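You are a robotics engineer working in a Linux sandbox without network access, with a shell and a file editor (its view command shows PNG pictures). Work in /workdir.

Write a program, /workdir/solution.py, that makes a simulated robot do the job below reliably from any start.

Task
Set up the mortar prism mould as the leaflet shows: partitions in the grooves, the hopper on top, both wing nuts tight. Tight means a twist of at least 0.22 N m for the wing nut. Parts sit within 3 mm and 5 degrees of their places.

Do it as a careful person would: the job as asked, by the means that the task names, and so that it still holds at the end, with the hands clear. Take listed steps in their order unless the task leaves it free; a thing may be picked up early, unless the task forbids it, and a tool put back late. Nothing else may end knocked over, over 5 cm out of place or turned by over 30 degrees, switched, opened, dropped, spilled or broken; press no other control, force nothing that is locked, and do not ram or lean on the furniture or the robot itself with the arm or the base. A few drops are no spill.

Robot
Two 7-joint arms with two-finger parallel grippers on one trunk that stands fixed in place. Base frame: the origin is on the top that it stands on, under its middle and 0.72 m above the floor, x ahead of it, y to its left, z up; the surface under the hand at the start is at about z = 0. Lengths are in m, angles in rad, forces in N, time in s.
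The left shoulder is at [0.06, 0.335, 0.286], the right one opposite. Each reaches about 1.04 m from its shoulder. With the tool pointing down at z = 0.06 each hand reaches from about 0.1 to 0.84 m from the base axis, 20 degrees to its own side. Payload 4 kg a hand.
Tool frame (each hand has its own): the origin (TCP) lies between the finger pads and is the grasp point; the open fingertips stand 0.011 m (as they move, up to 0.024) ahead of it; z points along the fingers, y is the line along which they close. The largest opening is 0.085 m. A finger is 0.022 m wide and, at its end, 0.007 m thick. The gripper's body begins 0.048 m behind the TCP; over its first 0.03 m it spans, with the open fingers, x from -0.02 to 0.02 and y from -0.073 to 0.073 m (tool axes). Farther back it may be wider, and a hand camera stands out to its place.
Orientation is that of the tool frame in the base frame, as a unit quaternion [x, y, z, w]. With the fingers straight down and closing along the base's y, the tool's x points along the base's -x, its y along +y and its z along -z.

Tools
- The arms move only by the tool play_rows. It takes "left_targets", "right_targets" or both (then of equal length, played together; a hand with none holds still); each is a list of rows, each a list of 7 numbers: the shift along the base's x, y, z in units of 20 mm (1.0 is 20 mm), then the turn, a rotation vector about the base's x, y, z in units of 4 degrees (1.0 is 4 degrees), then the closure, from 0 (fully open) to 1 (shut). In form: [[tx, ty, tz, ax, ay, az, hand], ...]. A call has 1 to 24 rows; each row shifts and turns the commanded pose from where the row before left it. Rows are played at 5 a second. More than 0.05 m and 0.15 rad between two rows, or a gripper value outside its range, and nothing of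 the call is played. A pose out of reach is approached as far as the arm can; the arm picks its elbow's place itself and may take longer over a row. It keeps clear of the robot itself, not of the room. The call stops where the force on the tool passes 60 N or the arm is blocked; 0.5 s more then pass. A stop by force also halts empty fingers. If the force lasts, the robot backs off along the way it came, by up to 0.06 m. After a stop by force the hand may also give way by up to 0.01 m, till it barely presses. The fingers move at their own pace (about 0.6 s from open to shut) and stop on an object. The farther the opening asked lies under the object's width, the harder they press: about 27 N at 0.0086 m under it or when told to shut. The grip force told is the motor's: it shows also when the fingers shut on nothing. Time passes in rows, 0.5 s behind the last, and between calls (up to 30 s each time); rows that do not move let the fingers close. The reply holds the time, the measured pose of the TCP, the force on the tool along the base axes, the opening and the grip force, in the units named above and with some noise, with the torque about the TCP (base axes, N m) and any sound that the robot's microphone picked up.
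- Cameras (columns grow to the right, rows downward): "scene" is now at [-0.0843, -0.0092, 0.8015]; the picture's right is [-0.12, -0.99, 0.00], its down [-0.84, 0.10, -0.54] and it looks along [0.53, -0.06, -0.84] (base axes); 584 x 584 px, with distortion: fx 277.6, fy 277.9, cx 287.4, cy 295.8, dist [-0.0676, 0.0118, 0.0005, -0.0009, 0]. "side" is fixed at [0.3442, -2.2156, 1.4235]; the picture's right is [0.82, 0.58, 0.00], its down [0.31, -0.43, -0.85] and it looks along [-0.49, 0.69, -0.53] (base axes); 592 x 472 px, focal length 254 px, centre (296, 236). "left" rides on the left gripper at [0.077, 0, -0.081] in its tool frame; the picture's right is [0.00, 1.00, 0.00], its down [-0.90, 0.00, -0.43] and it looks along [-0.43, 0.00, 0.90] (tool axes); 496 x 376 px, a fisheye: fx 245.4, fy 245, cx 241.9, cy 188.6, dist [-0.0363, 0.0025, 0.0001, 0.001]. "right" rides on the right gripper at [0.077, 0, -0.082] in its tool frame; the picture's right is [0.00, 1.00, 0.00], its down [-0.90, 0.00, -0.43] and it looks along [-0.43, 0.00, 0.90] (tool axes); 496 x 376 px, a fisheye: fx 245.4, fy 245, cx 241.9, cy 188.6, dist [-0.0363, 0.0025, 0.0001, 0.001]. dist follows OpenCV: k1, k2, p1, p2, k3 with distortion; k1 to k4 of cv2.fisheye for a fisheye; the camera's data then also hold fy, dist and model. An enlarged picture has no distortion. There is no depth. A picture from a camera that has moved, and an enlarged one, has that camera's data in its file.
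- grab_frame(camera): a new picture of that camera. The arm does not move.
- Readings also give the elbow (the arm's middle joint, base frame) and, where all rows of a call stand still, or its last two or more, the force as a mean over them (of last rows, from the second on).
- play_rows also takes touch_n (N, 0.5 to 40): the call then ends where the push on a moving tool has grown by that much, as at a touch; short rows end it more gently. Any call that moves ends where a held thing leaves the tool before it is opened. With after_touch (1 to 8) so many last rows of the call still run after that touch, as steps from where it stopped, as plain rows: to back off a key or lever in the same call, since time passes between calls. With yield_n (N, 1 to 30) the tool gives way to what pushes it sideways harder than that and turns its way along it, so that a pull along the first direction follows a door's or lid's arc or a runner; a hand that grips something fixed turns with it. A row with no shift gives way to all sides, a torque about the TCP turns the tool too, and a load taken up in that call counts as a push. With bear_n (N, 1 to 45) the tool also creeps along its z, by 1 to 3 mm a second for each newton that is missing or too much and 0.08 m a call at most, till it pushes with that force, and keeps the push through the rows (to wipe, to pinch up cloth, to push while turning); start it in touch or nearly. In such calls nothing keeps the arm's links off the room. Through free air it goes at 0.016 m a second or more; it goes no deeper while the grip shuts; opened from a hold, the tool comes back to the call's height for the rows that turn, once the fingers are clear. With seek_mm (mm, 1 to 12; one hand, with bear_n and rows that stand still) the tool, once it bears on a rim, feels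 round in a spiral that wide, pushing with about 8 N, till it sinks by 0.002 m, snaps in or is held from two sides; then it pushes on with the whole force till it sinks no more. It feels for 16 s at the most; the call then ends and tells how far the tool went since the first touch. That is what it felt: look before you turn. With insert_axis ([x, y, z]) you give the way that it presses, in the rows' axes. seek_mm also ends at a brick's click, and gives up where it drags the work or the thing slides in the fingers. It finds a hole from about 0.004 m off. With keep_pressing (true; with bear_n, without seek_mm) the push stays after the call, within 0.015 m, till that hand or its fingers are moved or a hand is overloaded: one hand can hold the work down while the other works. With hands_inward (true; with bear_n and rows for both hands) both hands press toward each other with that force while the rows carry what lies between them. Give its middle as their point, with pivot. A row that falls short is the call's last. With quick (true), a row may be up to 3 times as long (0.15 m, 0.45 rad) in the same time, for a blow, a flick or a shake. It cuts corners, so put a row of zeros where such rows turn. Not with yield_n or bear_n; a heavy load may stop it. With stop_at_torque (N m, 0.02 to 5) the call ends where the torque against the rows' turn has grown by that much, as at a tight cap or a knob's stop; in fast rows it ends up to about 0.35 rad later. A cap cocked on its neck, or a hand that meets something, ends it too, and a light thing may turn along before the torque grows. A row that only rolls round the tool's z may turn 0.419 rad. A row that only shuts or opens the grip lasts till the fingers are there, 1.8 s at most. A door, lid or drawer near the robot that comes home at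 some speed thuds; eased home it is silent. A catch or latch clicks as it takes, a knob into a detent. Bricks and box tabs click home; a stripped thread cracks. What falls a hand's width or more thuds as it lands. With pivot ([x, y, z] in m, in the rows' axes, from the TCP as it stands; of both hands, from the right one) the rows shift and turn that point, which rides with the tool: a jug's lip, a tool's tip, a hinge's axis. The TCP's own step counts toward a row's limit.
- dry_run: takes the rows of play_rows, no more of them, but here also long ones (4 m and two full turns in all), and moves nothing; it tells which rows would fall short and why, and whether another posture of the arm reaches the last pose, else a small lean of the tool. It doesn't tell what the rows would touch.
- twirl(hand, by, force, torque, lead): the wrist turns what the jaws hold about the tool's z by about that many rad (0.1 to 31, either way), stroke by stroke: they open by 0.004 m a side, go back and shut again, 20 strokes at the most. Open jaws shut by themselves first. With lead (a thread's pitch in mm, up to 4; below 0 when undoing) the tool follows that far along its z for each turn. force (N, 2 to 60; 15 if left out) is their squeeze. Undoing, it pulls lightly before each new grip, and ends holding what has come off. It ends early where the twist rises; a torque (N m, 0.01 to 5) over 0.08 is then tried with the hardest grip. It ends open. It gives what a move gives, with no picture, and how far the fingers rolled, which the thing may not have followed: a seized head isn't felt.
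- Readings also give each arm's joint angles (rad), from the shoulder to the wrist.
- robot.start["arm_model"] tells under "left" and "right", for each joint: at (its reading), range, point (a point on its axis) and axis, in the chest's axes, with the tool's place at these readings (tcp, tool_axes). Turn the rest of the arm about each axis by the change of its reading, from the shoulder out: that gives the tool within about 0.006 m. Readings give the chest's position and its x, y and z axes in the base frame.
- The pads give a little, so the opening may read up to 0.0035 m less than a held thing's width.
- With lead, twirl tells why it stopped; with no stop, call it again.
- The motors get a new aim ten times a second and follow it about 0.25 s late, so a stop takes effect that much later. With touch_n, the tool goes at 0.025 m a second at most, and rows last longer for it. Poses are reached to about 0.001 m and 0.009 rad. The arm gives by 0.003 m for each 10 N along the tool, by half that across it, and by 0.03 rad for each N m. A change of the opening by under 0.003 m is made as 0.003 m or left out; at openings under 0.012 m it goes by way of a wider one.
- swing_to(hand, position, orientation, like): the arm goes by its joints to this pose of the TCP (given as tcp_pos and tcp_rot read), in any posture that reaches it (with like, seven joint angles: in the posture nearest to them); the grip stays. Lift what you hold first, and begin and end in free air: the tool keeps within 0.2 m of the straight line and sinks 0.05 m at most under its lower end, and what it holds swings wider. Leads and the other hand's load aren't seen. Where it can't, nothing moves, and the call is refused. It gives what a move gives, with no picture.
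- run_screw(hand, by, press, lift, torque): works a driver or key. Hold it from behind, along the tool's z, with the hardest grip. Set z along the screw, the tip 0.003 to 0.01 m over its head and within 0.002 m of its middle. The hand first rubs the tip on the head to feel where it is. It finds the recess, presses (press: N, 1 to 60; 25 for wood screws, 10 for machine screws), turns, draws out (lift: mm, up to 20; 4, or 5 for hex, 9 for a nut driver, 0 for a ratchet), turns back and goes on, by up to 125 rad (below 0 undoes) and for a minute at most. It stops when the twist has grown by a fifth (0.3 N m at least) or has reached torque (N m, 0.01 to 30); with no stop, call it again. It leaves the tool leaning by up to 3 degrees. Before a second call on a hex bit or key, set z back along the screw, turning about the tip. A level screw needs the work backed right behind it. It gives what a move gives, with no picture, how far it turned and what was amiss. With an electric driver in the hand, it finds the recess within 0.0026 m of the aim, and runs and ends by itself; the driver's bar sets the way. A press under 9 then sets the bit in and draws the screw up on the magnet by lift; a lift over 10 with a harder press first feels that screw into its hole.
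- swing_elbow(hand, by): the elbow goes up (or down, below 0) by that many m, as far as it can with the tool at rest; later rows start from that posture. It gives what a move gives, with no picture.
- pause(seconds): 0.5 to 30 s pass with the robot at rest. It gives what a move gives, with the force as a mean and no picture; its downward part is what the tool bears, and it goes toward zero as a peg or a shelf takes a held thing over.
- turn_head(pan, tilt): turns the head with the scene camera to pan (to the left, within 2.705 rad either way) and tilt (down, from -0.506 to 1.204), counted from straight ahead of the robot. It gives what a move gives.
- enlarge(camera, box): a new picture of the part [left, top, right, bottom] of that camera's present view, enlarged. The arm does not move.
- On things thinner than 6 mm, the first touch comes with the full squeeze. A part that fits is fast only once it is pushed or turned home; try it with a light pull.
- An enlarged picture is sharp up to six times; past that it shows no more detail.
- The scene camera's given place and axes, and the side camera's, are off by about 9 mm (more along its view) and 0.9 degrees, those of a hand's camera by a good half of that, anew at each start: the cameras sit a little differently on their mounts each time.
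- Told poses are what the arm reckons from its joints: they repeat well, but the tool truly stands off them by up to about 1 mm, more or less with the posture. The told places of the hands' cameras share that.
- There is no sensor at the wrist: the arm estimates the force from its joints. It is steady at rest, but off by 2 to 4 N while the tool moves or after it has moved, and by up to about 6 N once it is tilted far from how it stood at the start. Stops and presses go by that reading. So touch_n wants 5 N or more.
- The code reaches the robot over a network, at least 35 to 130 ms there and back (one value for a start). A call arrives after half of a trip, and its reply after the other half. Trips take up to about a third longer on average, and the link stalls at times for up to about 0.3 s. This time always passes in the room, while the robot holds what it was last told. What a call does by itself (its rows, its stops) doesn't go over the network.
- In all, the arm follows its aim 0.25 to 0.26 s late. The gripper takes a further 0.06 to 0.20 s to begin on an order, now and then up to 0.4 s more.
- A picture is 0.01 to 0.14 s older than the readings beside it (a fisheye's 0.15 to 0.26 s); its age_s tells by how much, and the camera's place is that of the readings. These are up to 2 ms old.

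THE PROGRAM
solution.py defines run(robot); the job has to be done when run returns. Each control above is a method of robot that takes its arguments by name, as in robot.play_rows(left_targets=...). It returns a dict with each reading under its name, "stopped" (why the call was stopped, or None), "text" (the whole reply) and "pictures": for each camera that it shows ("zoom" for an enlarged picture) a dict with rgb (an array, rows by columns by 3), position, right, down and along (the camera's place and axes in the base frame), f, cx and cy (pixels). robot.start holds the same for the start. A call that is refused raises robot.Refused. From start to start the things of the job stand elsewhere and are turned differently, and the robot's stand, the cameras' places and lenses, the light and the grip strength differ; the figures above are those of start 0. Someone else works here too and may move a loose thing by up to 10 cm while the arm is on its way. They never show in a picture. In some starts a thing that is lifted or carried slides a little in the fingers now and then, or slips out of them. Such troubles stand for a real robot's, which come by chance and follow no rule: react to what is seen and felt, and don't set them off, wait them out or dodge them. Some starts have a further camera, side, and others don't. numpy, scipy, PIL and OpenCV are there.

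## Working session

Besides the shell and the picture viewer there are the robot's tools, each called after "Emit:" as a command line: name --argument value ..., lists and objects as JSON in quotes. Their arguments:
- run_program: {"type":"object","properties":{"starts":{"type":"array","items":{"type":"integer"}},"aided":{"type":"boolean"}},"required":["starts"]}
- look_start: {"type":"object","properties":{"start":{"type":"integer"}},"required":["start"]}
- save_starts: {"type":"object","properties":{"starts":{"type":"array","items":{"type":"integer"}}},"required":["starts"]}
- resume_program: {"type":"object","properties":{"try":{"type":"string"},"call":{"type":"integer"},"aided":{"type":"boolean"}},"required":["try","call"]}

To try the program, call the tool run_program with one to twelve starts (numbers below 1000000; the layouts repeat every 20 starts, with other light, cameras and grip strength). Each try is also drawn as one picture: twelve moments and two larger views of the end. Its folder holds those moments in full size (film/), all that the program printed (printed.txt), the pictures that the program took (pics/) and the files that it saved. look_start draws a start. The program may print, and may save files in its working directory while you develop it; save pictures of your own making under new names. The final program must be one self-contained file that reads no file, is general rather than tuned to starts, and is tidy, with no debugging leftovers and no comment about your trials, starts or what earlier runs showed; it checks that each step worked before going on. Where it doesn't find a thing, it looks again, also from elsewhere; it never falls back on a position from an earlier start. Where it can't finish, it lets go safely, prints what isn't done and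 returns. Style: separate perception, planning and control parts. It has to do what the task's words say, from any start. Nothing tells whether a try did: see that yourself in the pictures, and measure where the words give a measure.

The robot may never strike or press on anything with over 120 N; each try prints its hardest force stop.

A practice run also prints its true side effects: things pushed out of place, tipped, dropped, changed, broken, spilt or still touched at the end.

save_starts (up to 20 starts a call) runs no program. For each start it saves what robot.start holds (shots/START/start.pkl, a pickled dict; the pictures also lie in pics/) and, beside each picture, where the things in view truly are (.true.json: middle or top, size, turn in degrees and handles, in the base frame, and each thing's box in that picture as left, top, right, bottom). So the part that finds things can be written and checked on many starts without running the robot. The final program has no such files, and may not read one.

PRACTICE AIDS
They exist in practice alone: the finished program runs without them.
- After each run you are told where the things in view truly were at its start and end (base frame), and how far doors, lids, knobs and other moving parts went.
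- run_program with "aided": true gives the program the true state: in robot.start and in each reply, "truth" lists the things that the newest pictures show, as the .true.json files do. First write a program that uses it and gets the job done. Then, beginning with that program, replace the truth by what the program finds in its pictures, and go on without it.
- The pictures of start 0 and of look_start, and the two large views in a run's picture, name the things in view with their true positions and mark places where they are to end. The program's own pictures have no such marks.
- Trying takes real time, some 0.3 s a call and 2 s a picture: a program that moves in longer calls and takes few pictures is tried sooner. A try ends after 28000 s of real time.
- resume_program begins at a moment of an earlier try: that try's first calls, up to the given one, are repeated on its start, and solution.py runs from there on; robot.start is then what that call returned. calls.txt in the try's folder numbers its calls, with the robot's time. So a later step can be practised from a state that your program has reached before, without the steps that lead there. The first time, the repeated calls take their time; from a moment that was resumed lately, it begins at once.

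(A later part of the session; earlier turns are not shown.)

View /workdir/pics/z.png

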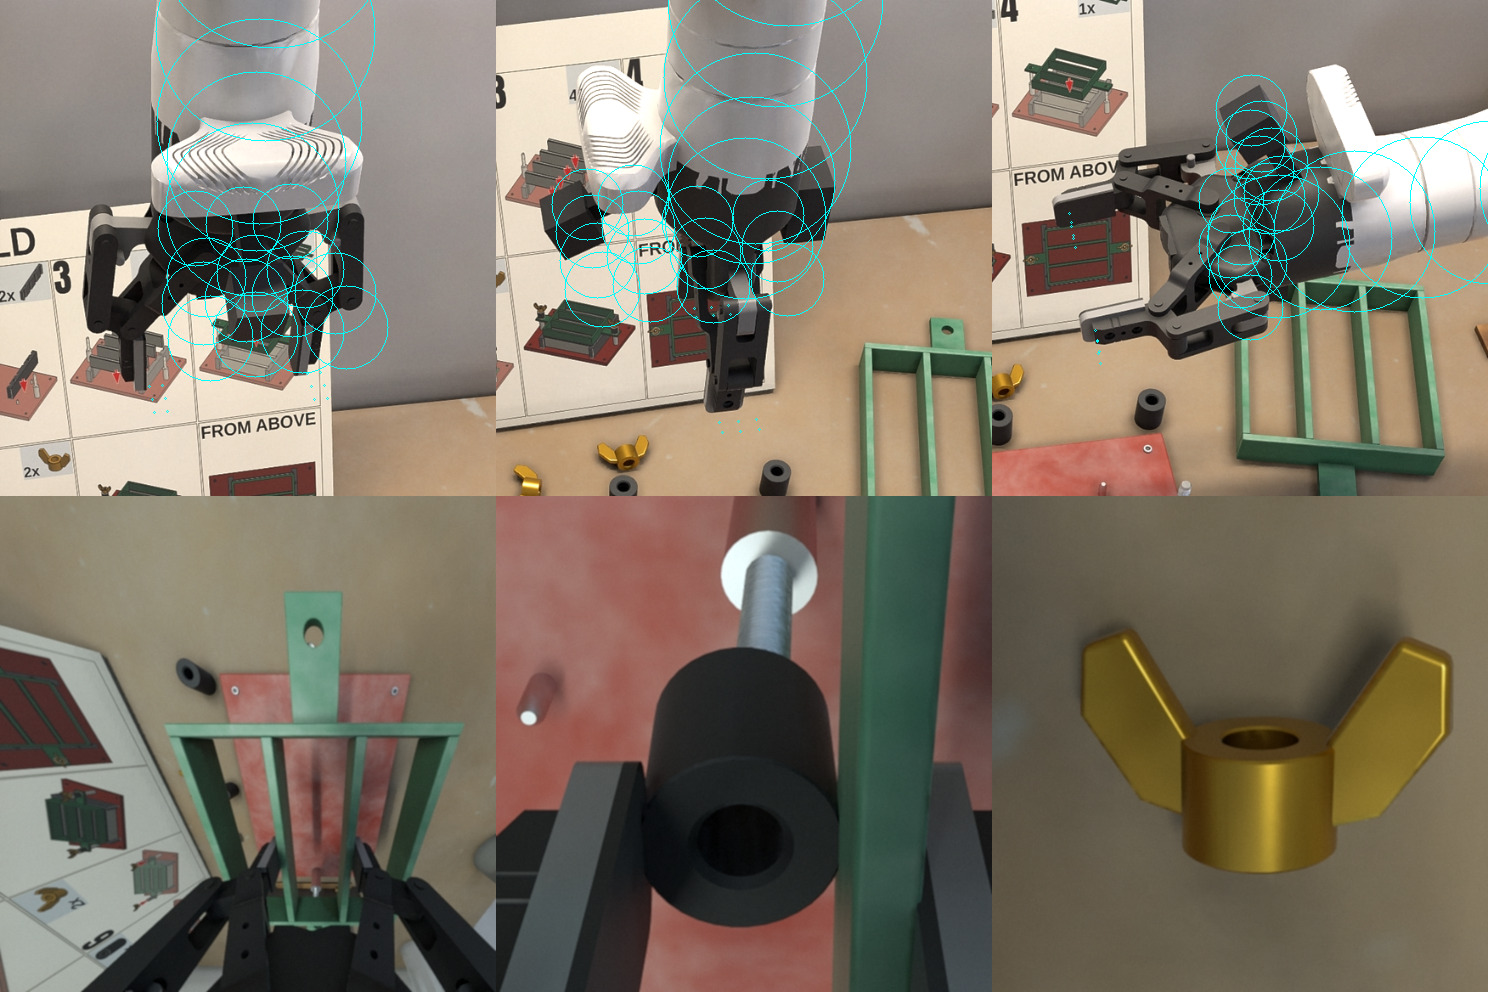

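```bash
cd /workdir/dev && ls -la . src && cat build.sh && cat src/a_geom.py src/b_solids.py src/c_gripper.py
```

```text
.:
total 80
drwxr-xr-x 3 agent agent 4096 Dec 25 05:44 .
drwxr-xr-x 8 agent agent 4096 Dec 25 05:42 ..
-rwxr-xr-x 1 agent agent  114 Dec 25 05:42 build.sh
-rw-r--r-- 1 agent agent  474 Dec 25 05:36 cal0.pkl
-rw-r--r-- 1 agent agent  474 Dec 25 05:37 cal1.pkl
-rw-r--r-- 1 agent agent 2095 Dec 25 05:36 dimfit.py
-rw-r--r-- 1 agent agent 1240 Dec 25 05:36 dv.py
-rw-r--r-- 1 agent agent 6457 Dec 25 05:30 kin.py
-rw-r--r-- 1 agent agent 1487 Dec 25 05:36 m1.py
-rw-r--r-- 1 agent agent 1850 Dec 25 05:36 m2.py
-rw-r--r-- 1 agent agent 2067 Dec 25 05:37 m3.py
-rw-r--r-- 1 agent agent  773 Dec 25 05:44 m4.py
-rw-r--r-- 1 agent agent 1033 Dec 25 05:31 p1.py
-rw-r--r-- 1 agent agent 2517 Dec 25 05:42 p2.py
-rw-r--r-- 1 agent agent 2207 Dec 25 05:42 probe0.py
-rw-r--r-- 1 agent agent 2213 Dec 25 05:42 probe2.py
-rw-r--r-- 1 agent agent 3321 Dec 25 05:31 probe_lib.py
drwxr-xr-x 2 agent agent 4096 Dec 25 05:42 src
-rw-r--r-- 1 agent agent 1599 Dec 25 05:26 util.py

src:
total 68
drwxr-xr-x 2 agent agent 4096 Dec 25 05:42 .
drwxr-xr-x 3 agent agent 4096 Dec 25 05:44 ..
-rw-r--r-- 1 agent agent 2219 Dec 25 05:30 a_geom.py
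-rw-r--r-- 1 agent agent 5533 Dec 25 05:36 b_solids.py
-rw-r--r-- 1 agent agent 3884 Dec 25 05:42 c_gripper.py
-rw-r--r-- 1 agent agent 5035 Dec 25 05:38 d_parts.py
-rw-r--r-- 1 agent agent 7822 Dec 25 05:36 e_view.py
-rw-r--r-- 1 agent agent 4442 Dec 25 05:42 p_kin.py
-rw-r--r-- 1 agent agent 9177 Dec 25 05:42 q_route.py
-rw-r--r-- 1 agent agent 4097 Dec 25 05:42 t_control.py
#!/bin/bash
cd /workdir/dev; cat src/[a-y]_*.py "$@" > ../solution.py; python3 -m py_compile ../solution.py; date
import itertools

import cv2
import numpy as np
from scipy import ndimage
from scipy.optimize import least_squares
from scipy.spatial.transform import Rotation

# ======================================================================
# Geometry: poses are 4 x 4 matrices, lengths in m, angles in rad
# ======================================================================

MM = 0.001
DEG = np.pi / 180
X, Y, Z = np.eye(3)


def unit(v):
    v = np.asarray(v, float)
    return v / np.maximum(np.linalg.norm(v, axis=-1, keepdims=True), 1e-12)


def wrap(angle, period=2 * np.pi):
    return (angle + period / 2) % period - period / 2


def pose(position=(0, 0, 0), rotation=None):
    T = np.eye(4)
    T[:3, 3] = position
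    if rotation is not None:
        T[:3, :3] = rotation
    return T


def shift(x=0.0, y=0.0, z=0.0):
    return pose((x, y, z))


def turn(axis, angle):
    return pose(rotation=Rotation.from_rotvec(unit(axis) * angle).as_matrix())


def flat_pose(x, y, z, yaw):
    return shift(x, y, z) @ turn(Z, yaw)


def small_motion(six):
    """The pose for a shift and a rotation vector."""
    return pose(six[:3], Rotation.from_rotvec(six[3:6]).as_matrix())


def inverse(T):
    return pose(-T[:3, :3].T @ T[:3, 3], T[:3, :3].T)


def apply(T, points):
    return np.asarray(points, float) @ T[:3, :3].T + T[:3, 3]


def moved(T, by):
    """T shifted along the base axes."""
    return pose(by) @ T


def rotation_between(A, B):
    """The rotation vector, in base axes, that turns pose A into pose B."""
    return Rotation.from_matrix(B[:3, :3] @ A[:3, :3].T).as_rotvec()


def distance(A, B):
    return float(np.linalg.norm(A[:3, 3] - B[:3, 3]))


def angle_between(A, B):
    return float(np.linalg.norm(rotation_between(A, B)))


def blend(A, B, share):
    R = Rotation.from_rotvec(share * rotation_between(A, B)).as_matrix() @ A[:3, :3]
    return pose(A[:3, 3] + share * (B[:3, 3] - A[:3, 3]), R)


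def yaw_of(T):
    return float(np.arctan2(T[1, 0], T[0, 0]))


def tilt_of(T):
    """The angle between the pose's z and the vertical."""
    return float(np.arccos(np.clip(T[2, 2], -1, 1)))


# The tool pointing down, with its camera on the side of the base's +x.
DOWN = turn(X, np.pi)


class Solids:
    """A set of boxes and upright cylinders, each with its own pose."""

    def __init__(self, poses=(), halves=(), rounds=()):
        self.poses = np.array(poses, float).reshape(-1, 4, 4)
        self.halves = np.array(halves, float).reshape(-1, 3)
        self.rounds = np.array(rounds, bool)

    def __add__(self, other):
        return Solids(np.concatenate([self.poses, other.poses]),
                      np.concatenate([self.halves, other.halves]),
                      np.concatenate([self.rounds, other.rounds]))

    def __len__(self):
        return len(self.poses)

    def at(self, T):
        return Solids(T @ self.poses, self.halves, self.rounds)

    def grown(self, by):
        return Solids(self.poses, self.halves + by, self.rounds)

    def only(self, keep):
        return Solids(self.poses[keep], self.halves[keep], self.rounds[keep])

    def _local(self, points):
        return (points[None] - self.poses[:, None, :3, 3]) @ self.poses[:, :3, :3]

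    def gaps(self, points):
        """Signed distances, one row for each solid and one column for each point."""
        local = np.abs(self._local(points))
        over = local - self.halves[:, None]
        if self.rounds.any():
            radial = np.hypot(local[self.rounds, :, 0], local[self.rounds, :, 1])
            over[self.rounds, :, 0] = radial - self.halves[self.rounds, :1]
            over[self.rounds, :, 1] = -1.0
        a, b, c = over[..., 0], over[..., 1], over[..., 2]
        outside = np.sqrt(np.maximum(a, 0) ** 2 + np.maximum(b, 0) ** 2 + np.maximum(c, 0) ** 2)
        return outside + np.minimum(np.maximum(np.maximum(a, b), c), 0)

    def hide(self, points, eye):
        """Which points lie behind a solid, seen from the eye."""
        if not len(self):
            return np.zeros(len(points), bool)
        start = self._local(eye[None])
        way = self._local(points) - start
        way = np.where(np.abs(way) < 1e-9, 1e-9, way)
        a, b = (-self.halves[:, None] - start) / way, (self.halves[:, None] - start) / way
        enter, leave = np.minimum(a, b).max(axis=2), np.maximum(a, b).min(axis=2)
        if self.rounds.any():
            s, w = start[self.rounds, :, :2], way[self.rounds, :, :2]
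            square = (w * w).sum(2)
            middle = -(s * w).sum(2) / square
            rest = middle ** 2 - ((s * s).sum(2) - self.halves[self.rounds, :1] ** 2) / square
            half = np.where(rest > 0, np.sqrt(np.abs(rest)), -1.0)
            enter[self.rounds] = np.maximum(enter[self.rounds], middle - half)
            leave[self.rounds] = np.minimum(leave[self.rounds], middle + half)
        return ((enter < leave) & (enter < 1) & (leave > 0)).any(axis=0)


def box(x0, x1, y0, y1, z0, z1):
    low, high = np.sort([[x0, y0, z0], [x1, y1, z1]], axis=0)
    return Solids([pose((low + high) / 2)], [(high - low) / 2], [False])


def cylinder(x, y, radius, z0, z1):
    return Solids([shift(x, y, (z0 + z1) / 2)], [(radius, radius, abs(z1 - z0) / 2)], [True])


def union(solids):
    return sum(solids, Solids())


class Shape:
    """A rigid thing: its solids, and the edges by which it is seen."""

    def __init__(self, solids):
        self.solids = solids
        self.points, self.tangents = np.empty((0, 3)), np.empty((0, 3))
        self.weights = np.empty(0)
        self.shafts = []

    def _add(self, points, tangents, weight):
        self.points = np.vstack([self.points, points])
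        self.tangents = np.vstack([self.tangents, np.broadcast_to(tangents, points.shape)])
        self.weights = np.concatenate([self.weights, np.full(len(points), weight)])

    def line(self, a, b, step=3 * MM, weight=1.0):
        a, b = np.array(a, float), np.array(b, float)
        n = max(3, round(np.linalg.norm(b - a) / step))
        self._add(a + np.linspace(1, n, n)[:, None] / (n + 1) * (b - a), unit(b - a), weight)

    def outline(self, corners, step=3 * MM, weight=1.0):
        for a, b in zip(corners, corners[1:] + corners[:1]):
            self.line(a, b, step, weight)

    def rectangle(self, x0, x1, y0, y1, z, step=3 * MM, weight=1.0):
        self.outline([(x0, y0, z), (x1, y0, z), (x1, y1, z), (x0, y1, z)], step, weight)

    def circle(self, x, y, radius, z, n=16, weight=1.0):
        a = np.arange(n) * 2 * np.pi / n
        out = np.stack([np.cos(a), np.sin(a), 0 * a], axis=1)
        self._add((x, y, z) + radius * out, np.cross(Z, out), weight)

    def shaft(self, x, y, radius, z0, z1, n=8, weight=1.0):
        """The two outlines of an upright cylinder, which depend on the viewpoint."""
        self.shafts.append((np.array([x, y, 0.0]), radius, np.linspace(z0, z1, n + 2)[1:-1], weight))

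    def edges(self, eye):
        """Points, tangents and weights of the edges for an eye in the shape's own frame."""
        points, tangents, weights = [self.points], [self.tangents], [self.weights]
        for foot, radius, heights, weight in self.shafts:
            away = np.hypot(*(eye - foot)[:2])
            if away > 1.5 * radius:
                bearing = np.arctan2(eye[1] - foot[1], eye[0] - foot[0])
                for a in bearing + np.array([-1, 1]) * np.arccos(radius / away):
                    rim = foot + radius * np.array([np.cos(a), np.sin(a), 0])
                    points.append(rim + heights[:, None] * Z)
                    tangents.append(np.tile(Z, (len(heights), 1)))
                    weights.append(np.full(len(heights), weight))
        return np.vstack(points), np.vstack(tangents), np.concatenate(weights)


# ======================================================================
# The gripper, in its tool frame
# ======================================================================

FULL_OPENING = 0.085
PAD_LENGTH, PAD_HALF_WIDTH, PAD_THICKNESS = 0.0375, 0.011, 0.0075


def finger_joints(opening):
    """(y, z) of the joints of one finger's linkage: inner, pad, outer, elbow and drive."""
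    inner, drive = np.array([0.0132, -0.0775]), np.array([0.0306, -0.0835])
    lean = np.arcsin((opening / 2 + PAD_THICKNESS - inner[0]) / 0.0575)
    pad = inner + 0.0575 * np.array([np.sin(lean), np.cos(lean)])
    swing = 0.570 - lean
    elbow = drive + 0.0318 * np.array([np.cos(swing), np.sin(swing)])
    return inner, pad, pad + (0.018, -0.0065), elbow, drive


def tip_ahead(opening):
    """How far the fingertips stand ahead of the TCP."""
    return finger_joints(opening)[1][1] + 0.0445


def gripper_solids(opening):
    """The fingers and the palm, as they hide things from the hand's camera."""
    inner, pad, outer, elbow, drive = finger_joints(opening)
    tip, near = tip_ahead(opening), opening / 2

    def link(a, b, half_width):
        length = np.linalg.norm(b - a) / 2 + 0.007
        slope = turn(X, np.arctan2(b[1] - a[1], b[0] - a[0]))
        return box(-half_width, half_width, -length, length, -0.007, 0.007).at(shift(0, *(a + b) / 2) @ slope)

    finger = union([box(-PAD_HALF_WIDTH, PAD_HALF_WIDTH, near, near + PAD_THICKNESS, tip - PAD_LENGTH, tip),
                    box(-0.011, 0.011, near, near + 0.014, pad[1], tip - 0.015),
                    link(inner, pad, 0.0195), link(pad, outer, 0.0135),
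                    link(outer, elbow, 0.0135), link(elbow, drive, 0.0135)])
    return finger + finger.at(turn(Z, np.pi)) + box(-0.0375, 0.0375, -0.043, 0.043, -0.14, -0.066)


class Spheres:
    """A moving body as a cloud of spheres, for clearance checks."""

    def __init__(self, centres=(), radii=()):
        self.centres = np.array(centres, float).reshape(-1, 3)
        self.radii = np.zeros(len(self.centres)) + radii

    def __add__(self, other):
        return Spheres(np.vstack([self.centres, other.centres]), np.concatenate([self.radii, other.radii]))

    def at(self, T):
        return Spheres(apply(T, self.centres), self.radii)


def lattice(xs, ys, zs):
    return np.array(list(itertools.product(xs, ys, zs)))


def gripper_spheres(opening):
    """The whole hand: fingers, palm and camera."""
    inner, pad, outer, elbow, drive = finger_joints(opening)
    tip, near, r = tip_ahead(opening), opening / 2, PAD_THICKNESS / 2

    def link(a, b, half_width, n):
        xs = np.linspace(0.007 - half_width, half_width - 0.007, 2 + (half_width > 0.015))
        return Spheres([(x, y, z) for y, z in np.linspace(a, b, n) for x in xs], 0.0072)

    finger = (Spheres(lattice(np.linspace(-0.0075, 0.0075, 4), [near + r], tip - np.linspace(r, 0.034, 6)), r)
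              + Spheres(lattice([-0.011, 0, 0.011], [near, near + PAD_THICKNESS], [tip]), 0.0)
              + link((near + 0.007, tip - 0.022), pad, 0.012, 3) + link(inner, pad, 0.0195, 5)
              + link(outer, elbow, 0.0135, 5) + link(elbow, drive, 0.0135, 3))
    palm = (Spheres(lattice([-0.02, 0.02], [-0.025, 0, 0.025], [-0.083]), 0.02)
            + Spheres(lattice([0], [0], [-0.105, -0.13]), 0.043))
    camera = Spheres(lattice([0.055, 0.08], [-0.032, -0.011, 0.011, 0.032], [-0.095]), 0.02)
    return finger + finger.at(turn(Z, np.pi)) + palm + camera


def covering_spheres(solids, step=0.02):
    """Spheres that roughly cover the solids."""
    cover = Spheres()
    for T, half in zip(solids.poses, solids.halves):
        counts = np.ceil(2 * half / step).astype(int)
        ticks = [(np.arange(n) + 0.5) * 2 * h / n - h for h, n in zip(half, counts)]
        cover += Spheres(apply(T, lattice(*ticks)), np.linalg.norm(half / counts))
    return cover
```

```bash
cd /workdir/dev && cat src/d_parts.py src/e_view.py
```

```text
# ======================================================================
# The parts of the kit
# ======================================================================

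BASE_HALF, BASE_TOP = (0.099, 0.144), 0.014
PIN_X, PIN_Y, PIN_TOP = 0.050, 0.087, 0.0263
STUD_Y, STUD_TOP, COLLAR_TOP = 0.128, 0.095, 0.0512
PLATE_HEIGHT = 0.040
GROOVES, GROOVE_WIDTH, GROOVE_DEPTH = (-0.075, -0.025, 0.025, 0.075), 0.0114, 0.0036
HOPPER_HEIGHT, EAR_THICKNESS = 0.028, 0.006
SLEEVE_HEIGHT, SLEEVE_RADIUS = 0.026, 0.011
HUB_HEIGHT, HUB_RADIUS, NUT_HEIGHT, NUT_SPAN = 0.013, 0.009, 0.025, 0.042
WING = [(0.009, 0.003), (0.0138, 0.0043), (0.021, 0.015), (0.0205, 0.023), (0.0155, 0.025), (0.009, 0.0135)]


def base_shape():
    """The base plate. Origin: on the table under its middle; the studs lie along y."""
    hx, hy = BASE_HALF
    shape = Shape(box(-hx, hx, -hy, hy, 0, BASE_TOP - 0.6 * MM))
    shape.rectangle(-hx + 0.3 * MM, hx - 0.3 * MM, -hy + 0.4 * MM, hy - 0.4 * MM, BASE_TOP - MM, 5 * MM, 0.4)
    for b in (-1, 1):
        y = b * STUD_Y
        shape.solids += cylinder(0, y, 0.008, 0, COLLAR_TOP) + cylinder(0, y, 0.004, 0, STUD_TOP - MM)
        shape.circle(0, y, 0.0031, STUD_TOP, 12)
        shape.circle(0, y, 0.008, COLLAR_TOP, 24)
        shape.shaft(0, y, 0.004, COLLAR_TOP, STUD_TOP, 12)
        shape.shaft(0, y, 0.008, BASE_TOP, COLLAR_TOP, 6, 0.5)
        for a in (-1, 1):
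            shape.solids += cylinder(a * PIN_X, b * PIN_Y, 0.003, 0, PIN_TOP - 2 * MM)
            shape.circle(a * PIN_X, b * PIN_Y, 0.0017, PIN_TOP, 12)
            shape.circle(a * 0.085, b * 0.130, 0.00335, BASE_TOP + 0.5 * MM, 16)
            shape.circle(a * 0.085, b * 0.130, 0.0016, BASE_TOP + 0.5 * MM, 8)
    return shape


def plate_shape(length, thickness, grooved):
    """A plate. Origin: its middle; x runs along it, z up, and any grooves face +y."""
    hx, hy, hz = length / 2, thickness / 2, PLATE_HEIGHT / 2
    corners = [(-hx, hy), (-hx, -hy), (hx, -hy), (hx, hy)]
    solids = box(-hx, hx, -hy, hy - grooved * GROOVE_DEPTH, -hz, hz)
    if grooved:
        for x in GROOVES[::-1]:
            a, b = x + GROOVE_WIDTH / 2, x - GROOVE_WIDTH / 2
            solids += box(corners[-1][0], a, 0, hy, -hz, hz)
            corners += [(a, hy), (a, hy - GROOVE_DEPTH), (b, hy - GROOVE_DEPTH), (b, hy)]
        solids += box(corners[-1][0], -hx, 0, hy, -hz, hz)
    shape = Shape(solids)
    for z in (-hz, hz):
        shape.outline([(x, y, z) for x, y in corners], 2.5 * MM)
        for x in (-PIN_X, PIN_X) if grooved else ():
            shape.circle(x, 0, 0.0034, z, 20)
    for x, y in corners:
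        shape.line((x, y, -hz), (x, y, hz), 5 * MM, 0.6)
    shape.half = np.array([hx, hy, hz])
    return shape


def hopper_shape():
    """The hopper. Origin: the middle of its underside; the ears lie along x."""
    top, ear = HOPPER_HEIGHT, EAR_THICKNESS
    shape = Shape(union(box(a * 0.080, a * 0.086, -0.076, 0.076, 0, top)
                        + box(-0.086, 0.086, a * 0.070, a * 0.076, 0, top)
                        + box(-0.086, 0.086, a * 0.022, a * 0.028, 0, top)
                        + box(a * 0.086, a * 0.142, -0.014, 0.014, 0, ear) for a in (-1, 1)))
    shape.rectangle(-0.086, 0.086, -0.076, 0.076, top - 0.3 * MM, 5 * MM)
    for y0, y1 in ((-0.070, -0.028), (-0.022, 0.022), (0.028, 0.070)):
        shape.rectangle(-0.080, 0.080, y0, y1, top - 0.3 * MM, 5 * MM)
    for a in (-1, 1):
        for b in (-1, 1):
            shape.line((a * 0.086, b * 0.0138, ear), (a * 0.142, b * 0.0138, ear))
        shape.line((a * 0.1418, -0.014, ear), (a * 0.1418, 0.014, ear))
        shape.circle(a * STUD_Y, 0, 0.005, ear, 20)
    return shape


def sleeve_shape():
    """A sleeve. Origin: its middle; z is its axis."""
    half = SLEEVE_HEIGHT / 2
    shape = Shape(cylinder(0, 0, SLEEVE_RADIUS, -half, half))
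    for z in (-half, half):
        shape.circle(0, 0, SLEEVE_RADIUS - 0.1 * MM, z, 40)
        shape.circle(0, 0, 0.0056, z, 20, 0.5)
    shape.shaft(0, 0, SLEEVE_RADIUS, -half, half, 10)
    return shape


def nut_shape():
    """A wing nut. Origin: the middle of its underside; z is its axis, the wings lie along x."""
    wing = (box(-0.0035, 0.0035, -0.0022, 0.0022, -0.0095, 0.0095).at(shift(0.0145, 0, 0.014) @ turn(Y, 0.54))
            + box(0.016, 0.0205, -0.0022, 0.0022, 0.015, 0.023))
    shape = Shape(cylinder(0, 0, HUB_RADIUS, 0, HUB_HEIGHT) + wing + wing.at(turn(Z, np.pi)))
    for z in (0, HUB_HEIGHT):
        shape.circle(0, 0, HUB_RADIUS - 0.1 * MM, z, 32)
        shape.circle(0, 0, 0.005, z, 20, 0.7)
    shape.shaft(0, 0, HUB_RADIUS, 0, HUB_HEIGHT, 6)
    for a, y in itertools.product((-1, 1), (-0.0017, 0.0017)):
        for (x0, z0), (x1, z1) in zip(WING, WING[1:]):
            shape.line((a * x0, y, z0), (a * x1, y, z1), 1.5 * MM, 0.7)
    return shape


BASE = base_shape()
SHAPES = {"end plate": plate_shape(0.180, 0.014, True), "partition": plate_shape(0.166, 0.010, False),
          "hopper": hopper_shape(), "sleeve": sleeve_shape(), "wing nut": nut_shape()}


# ======================================================================
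# Perception: pictures, and fitting a shape's edges to them
# ======================================================================


class Mount:
    """How a camera truly sits, as a correction to its told pose."""

    def __init__(self):
        self.error = np.eye(4)


class View:
    """One picture with its camera. `blinds` are solids in front of the lens (the fingers)."""

    def __init__(self, picture, mount, blinds=None):
        self.rgb = np.asarray(picture["rgb"])
        self.height, self.width = self.rgb.shape[:2]
        axes = np.array([picture["right"], picture["down"], picture["along"]]).T
        self.told = pose(picture["position"], Rotation.from_matrix(axes).as_matrix())
        self.mount = mount
        self.blinds = blinds if blinds is not None else Solids()
        self.f = np.array([picture["f"], picture.get("fy", picture["f"])])
        self.centre = np.array([picture["cx"], picture["cy"]])
        self.model, self.dist = picture.get("model"), picture.get("dist")
        if self.model is None:
            self.centre = self.centre - 0.5
        self.smooth = cv2.GaussianBlur(self.rgb.astype(np.float32), (0, 0), 0.7)
        self.tone = np.log(self.smooth + 25)

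    @property
    def camera(self):
        return self.told @ self.mount.error

    @property
    def eye(self):
        return self.camera[:3, 3]

    def project(self, points, camera=None):
        p = apply(inverse(self.camera if camera is None else camera), points)
        if self.model == "fisheye":
            radius = np.maximum(np.hypot(p[..., 0], p[..., 1]), 1e-9)
            angle = np.arctan2(radius, p[..., 2])
            bent = angle * np.polyval([*self.dist[::-1], 1], angle ** 2)
            flat = p[..., :2] * np.where(angle < 1.0, bent / radius, 1e4)[..., None]
        else:
            flat = p[..., :2] / np.maximum(p[..., 2:], 1e-4)
            if self.model == "radial":
                square = np.minimum((flat ** 2).sum(-1, keepdims=True), 3.0)
                flat = flat * (1 + square * (self.dist[0] + square * self.dist[1]))
        return self.centre + self.f * flat

    def inside(self, pixels, border=2):
        return ((pixels > border) & (pixels < (self.width - 1 - border, self.height - 1 - border))).all(-1)

    def sees(self, points, others=None):
        """Which of the points are in the picture and not hidden."""
        seen = self.inside(self.project(points))
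        screens = self.blinds if others is None else self.blinds + others
        seen[seen] = ~screens.hide(points[seen], self.eye)
        return seen


def sample(image, pixels):
    """The image at a two-dimensional array of pixel places."""
    pixels = np.clip(pixels, -9, 9999).astype(np.float32)
    return cv2.remap(image, pixels[..., 0], pixels[..., 1], cv2.INTER_LINEAR, borderMode=cv2.BORDER_REPLICATE)


class EdgeProfiles:
    """The picture's edge strength across each visible edge point of a shape."""

    STEPS = np.arange(-20, 21)

    def __init__(self, view, shape, T, reach, others):
        points, tangents, weights = shape.edges(apply(inverse(T), view.eye))
        screens = shape.solids.grown(-0.3 * MM).at(T) + others.grown(0.5 * MM)
        seen = view.sees(apply(T, points), screens)
        self.view, self.points, self.weights = view, points[seen], weights[seen]
        self.count = len(self.points)
        if not self.count:
            return
        placed = apply(T, self.points)
        self.pixels = view.project(placed)
        along = unit(view.project(apply(T, self.points + 0.1 * MM * tangents[seen])) - self.pixels)
        self.normals = along[:, ::-1] * (1, -1)
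        self.scale = view.f[0] / np.maximum(apply(inverse(view.camera), placed)[:, 2], 0.02)
        stride = np.maximum(reach * self.scale / 14, 0.5)
        self.offsets = stride[:, None] * self.STEPS
        across = self.pixels[:, None] + self.offsets[..., None] * self.normals[:, None]
        span = np.maximum(stride, 1.0)[:, None, None] * self.normals[:, None]
        slope = sum(sample(view.tone, across + span + side * along[:, None])
                    - sample(view.tone, across - span + side * along[:, None]) for side in (-1.5, 0, 1.5)) / 3
        strength = np.sqrt((slope ** 2).mean(axis=2))
        before, after = np.roll(strength, 1, axis=1), np.roll(strength, -1, axis=1)
        peak = (strength > before) & (strength >= after) & view.inside(across)
        peak[:, [0, -1]] = False
        bend = np.minimum(before - 2 * strength + after, -1e-6)
        self.offsets = self.offsets + peak * stride[:, None] * 0.5 * (before - after) / bend
        self.peaks = peak * strength ** 2 / (strength ** 2 + 0.07 ** 2) * (0.5 + 0.5 * np.minimum(strength / 0.4, 1))

    def shifts(self, T, camera=None):
        """How far, in pixels, each edge point moves across its edge under another pose."""
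        return ((self.view.project(apply(T, self.points), camera) - self.pixels) * self.normals).sum(1)


class Fit:
    """A fitted pose, the share of its edges that the pictures show, and its uncertainty."""

    def __init__(self, T, support=0.0, count=0, sigma=np.full(6, np.inf)):
        self.pose, self.support, self.count, self.sigma = T, support, count, sigma


def fit_shape(views, shape, guess, sigma, reach, others=None, mount=None, prior=None):
    """Fit a shape's pose, and a camera's mount if given, to the edges in the views.

    The pose may leave `prior` (the guess by default) by about `sigma`: three shifts and three
    turns in its own frame. Edges are sought as far as `reach` from their guessed places.
    """
    others = Solids() if others is None else others
    prior = guess if prior is None else prior
    sigma = np.concatenate([sigma, [5 * MM] * 3 + [0.7 * DEG] * 3]) if mount else np.array(sigma, float)
    poses = [inverse(prior) @ guess] + ([mount.error] if mount else [])
    x = np.concatenate([np.r_[T[:3, 3], Rotation.from_matrix(T[:3, :3]).as_rotvec()] for T in poses])

    def shifts(profiles, x):
        T = prior @ small_motion(x)
        return np.concatenate([p.shifts(T, p.view.told @ small_motion(x[6:]) if p.view.mount is mount else None)
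                               for p in profiles])

    for window in (reach, max(reach / 2.5, 0.6 * MM), 0.5 * MM):
        profiles = [EdgeProfiles(v, shape, prior @ small_motion(x), window, others) for v in views]
        profiles = [p for p in profiles if p.count]
        if not profiles:
            return Fit(guess)
        J = np.stack([shifts(profiles, x + step) / 1e-5 for step in 1e-5 * np.eye(len(x))], axis=1)
        offsets, peaks, scale, weights = (np.concatenate([getattr(p, name) for p in profiles])
                                          for name in ("offsets", "peaks", "scale", "weights"))
        noise = np.hypot(0.5, 0.15 * MM * scale)
        change = np.zeros(len(x))
        for width in np.geomspace(0.7 * window, 0.25 * window, 8):
            spread = np.hypot(noise, width * scale)
            likely = peaks * np.exp(-0.5 * ((offsets - (J @ change)[:, None]) / spread[:, None]) ** 2)
            total = likely.sum(1)
            target = (likely * offsets).sum(1) / np.maximum(total, 1e-9)
            trust = weights * total / (total + 0.15) / spread ** 2 / 4
            normal = (J.T * trust) @ J + np.diag(sigma ** -2.0)
            change = np.linalg.solve(normal, J.T @ (trust * target) - x / sigma ** 2)
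        x = x + change
        if mount:
            mount.error = small_motion(x[6:])
    close = np.abs(offsets - (J @ change)[:, None]) < 2.2 * noise[:, None]
    support = np.average(np.minimum((peaks * close).max(1) / 0.4, 1), weights=weights)
    return Fit(prior @ small_motion(x), float(support), len(weights), np.sqrt(np.diag(np.linalg.inv(normal)))[:6])
```

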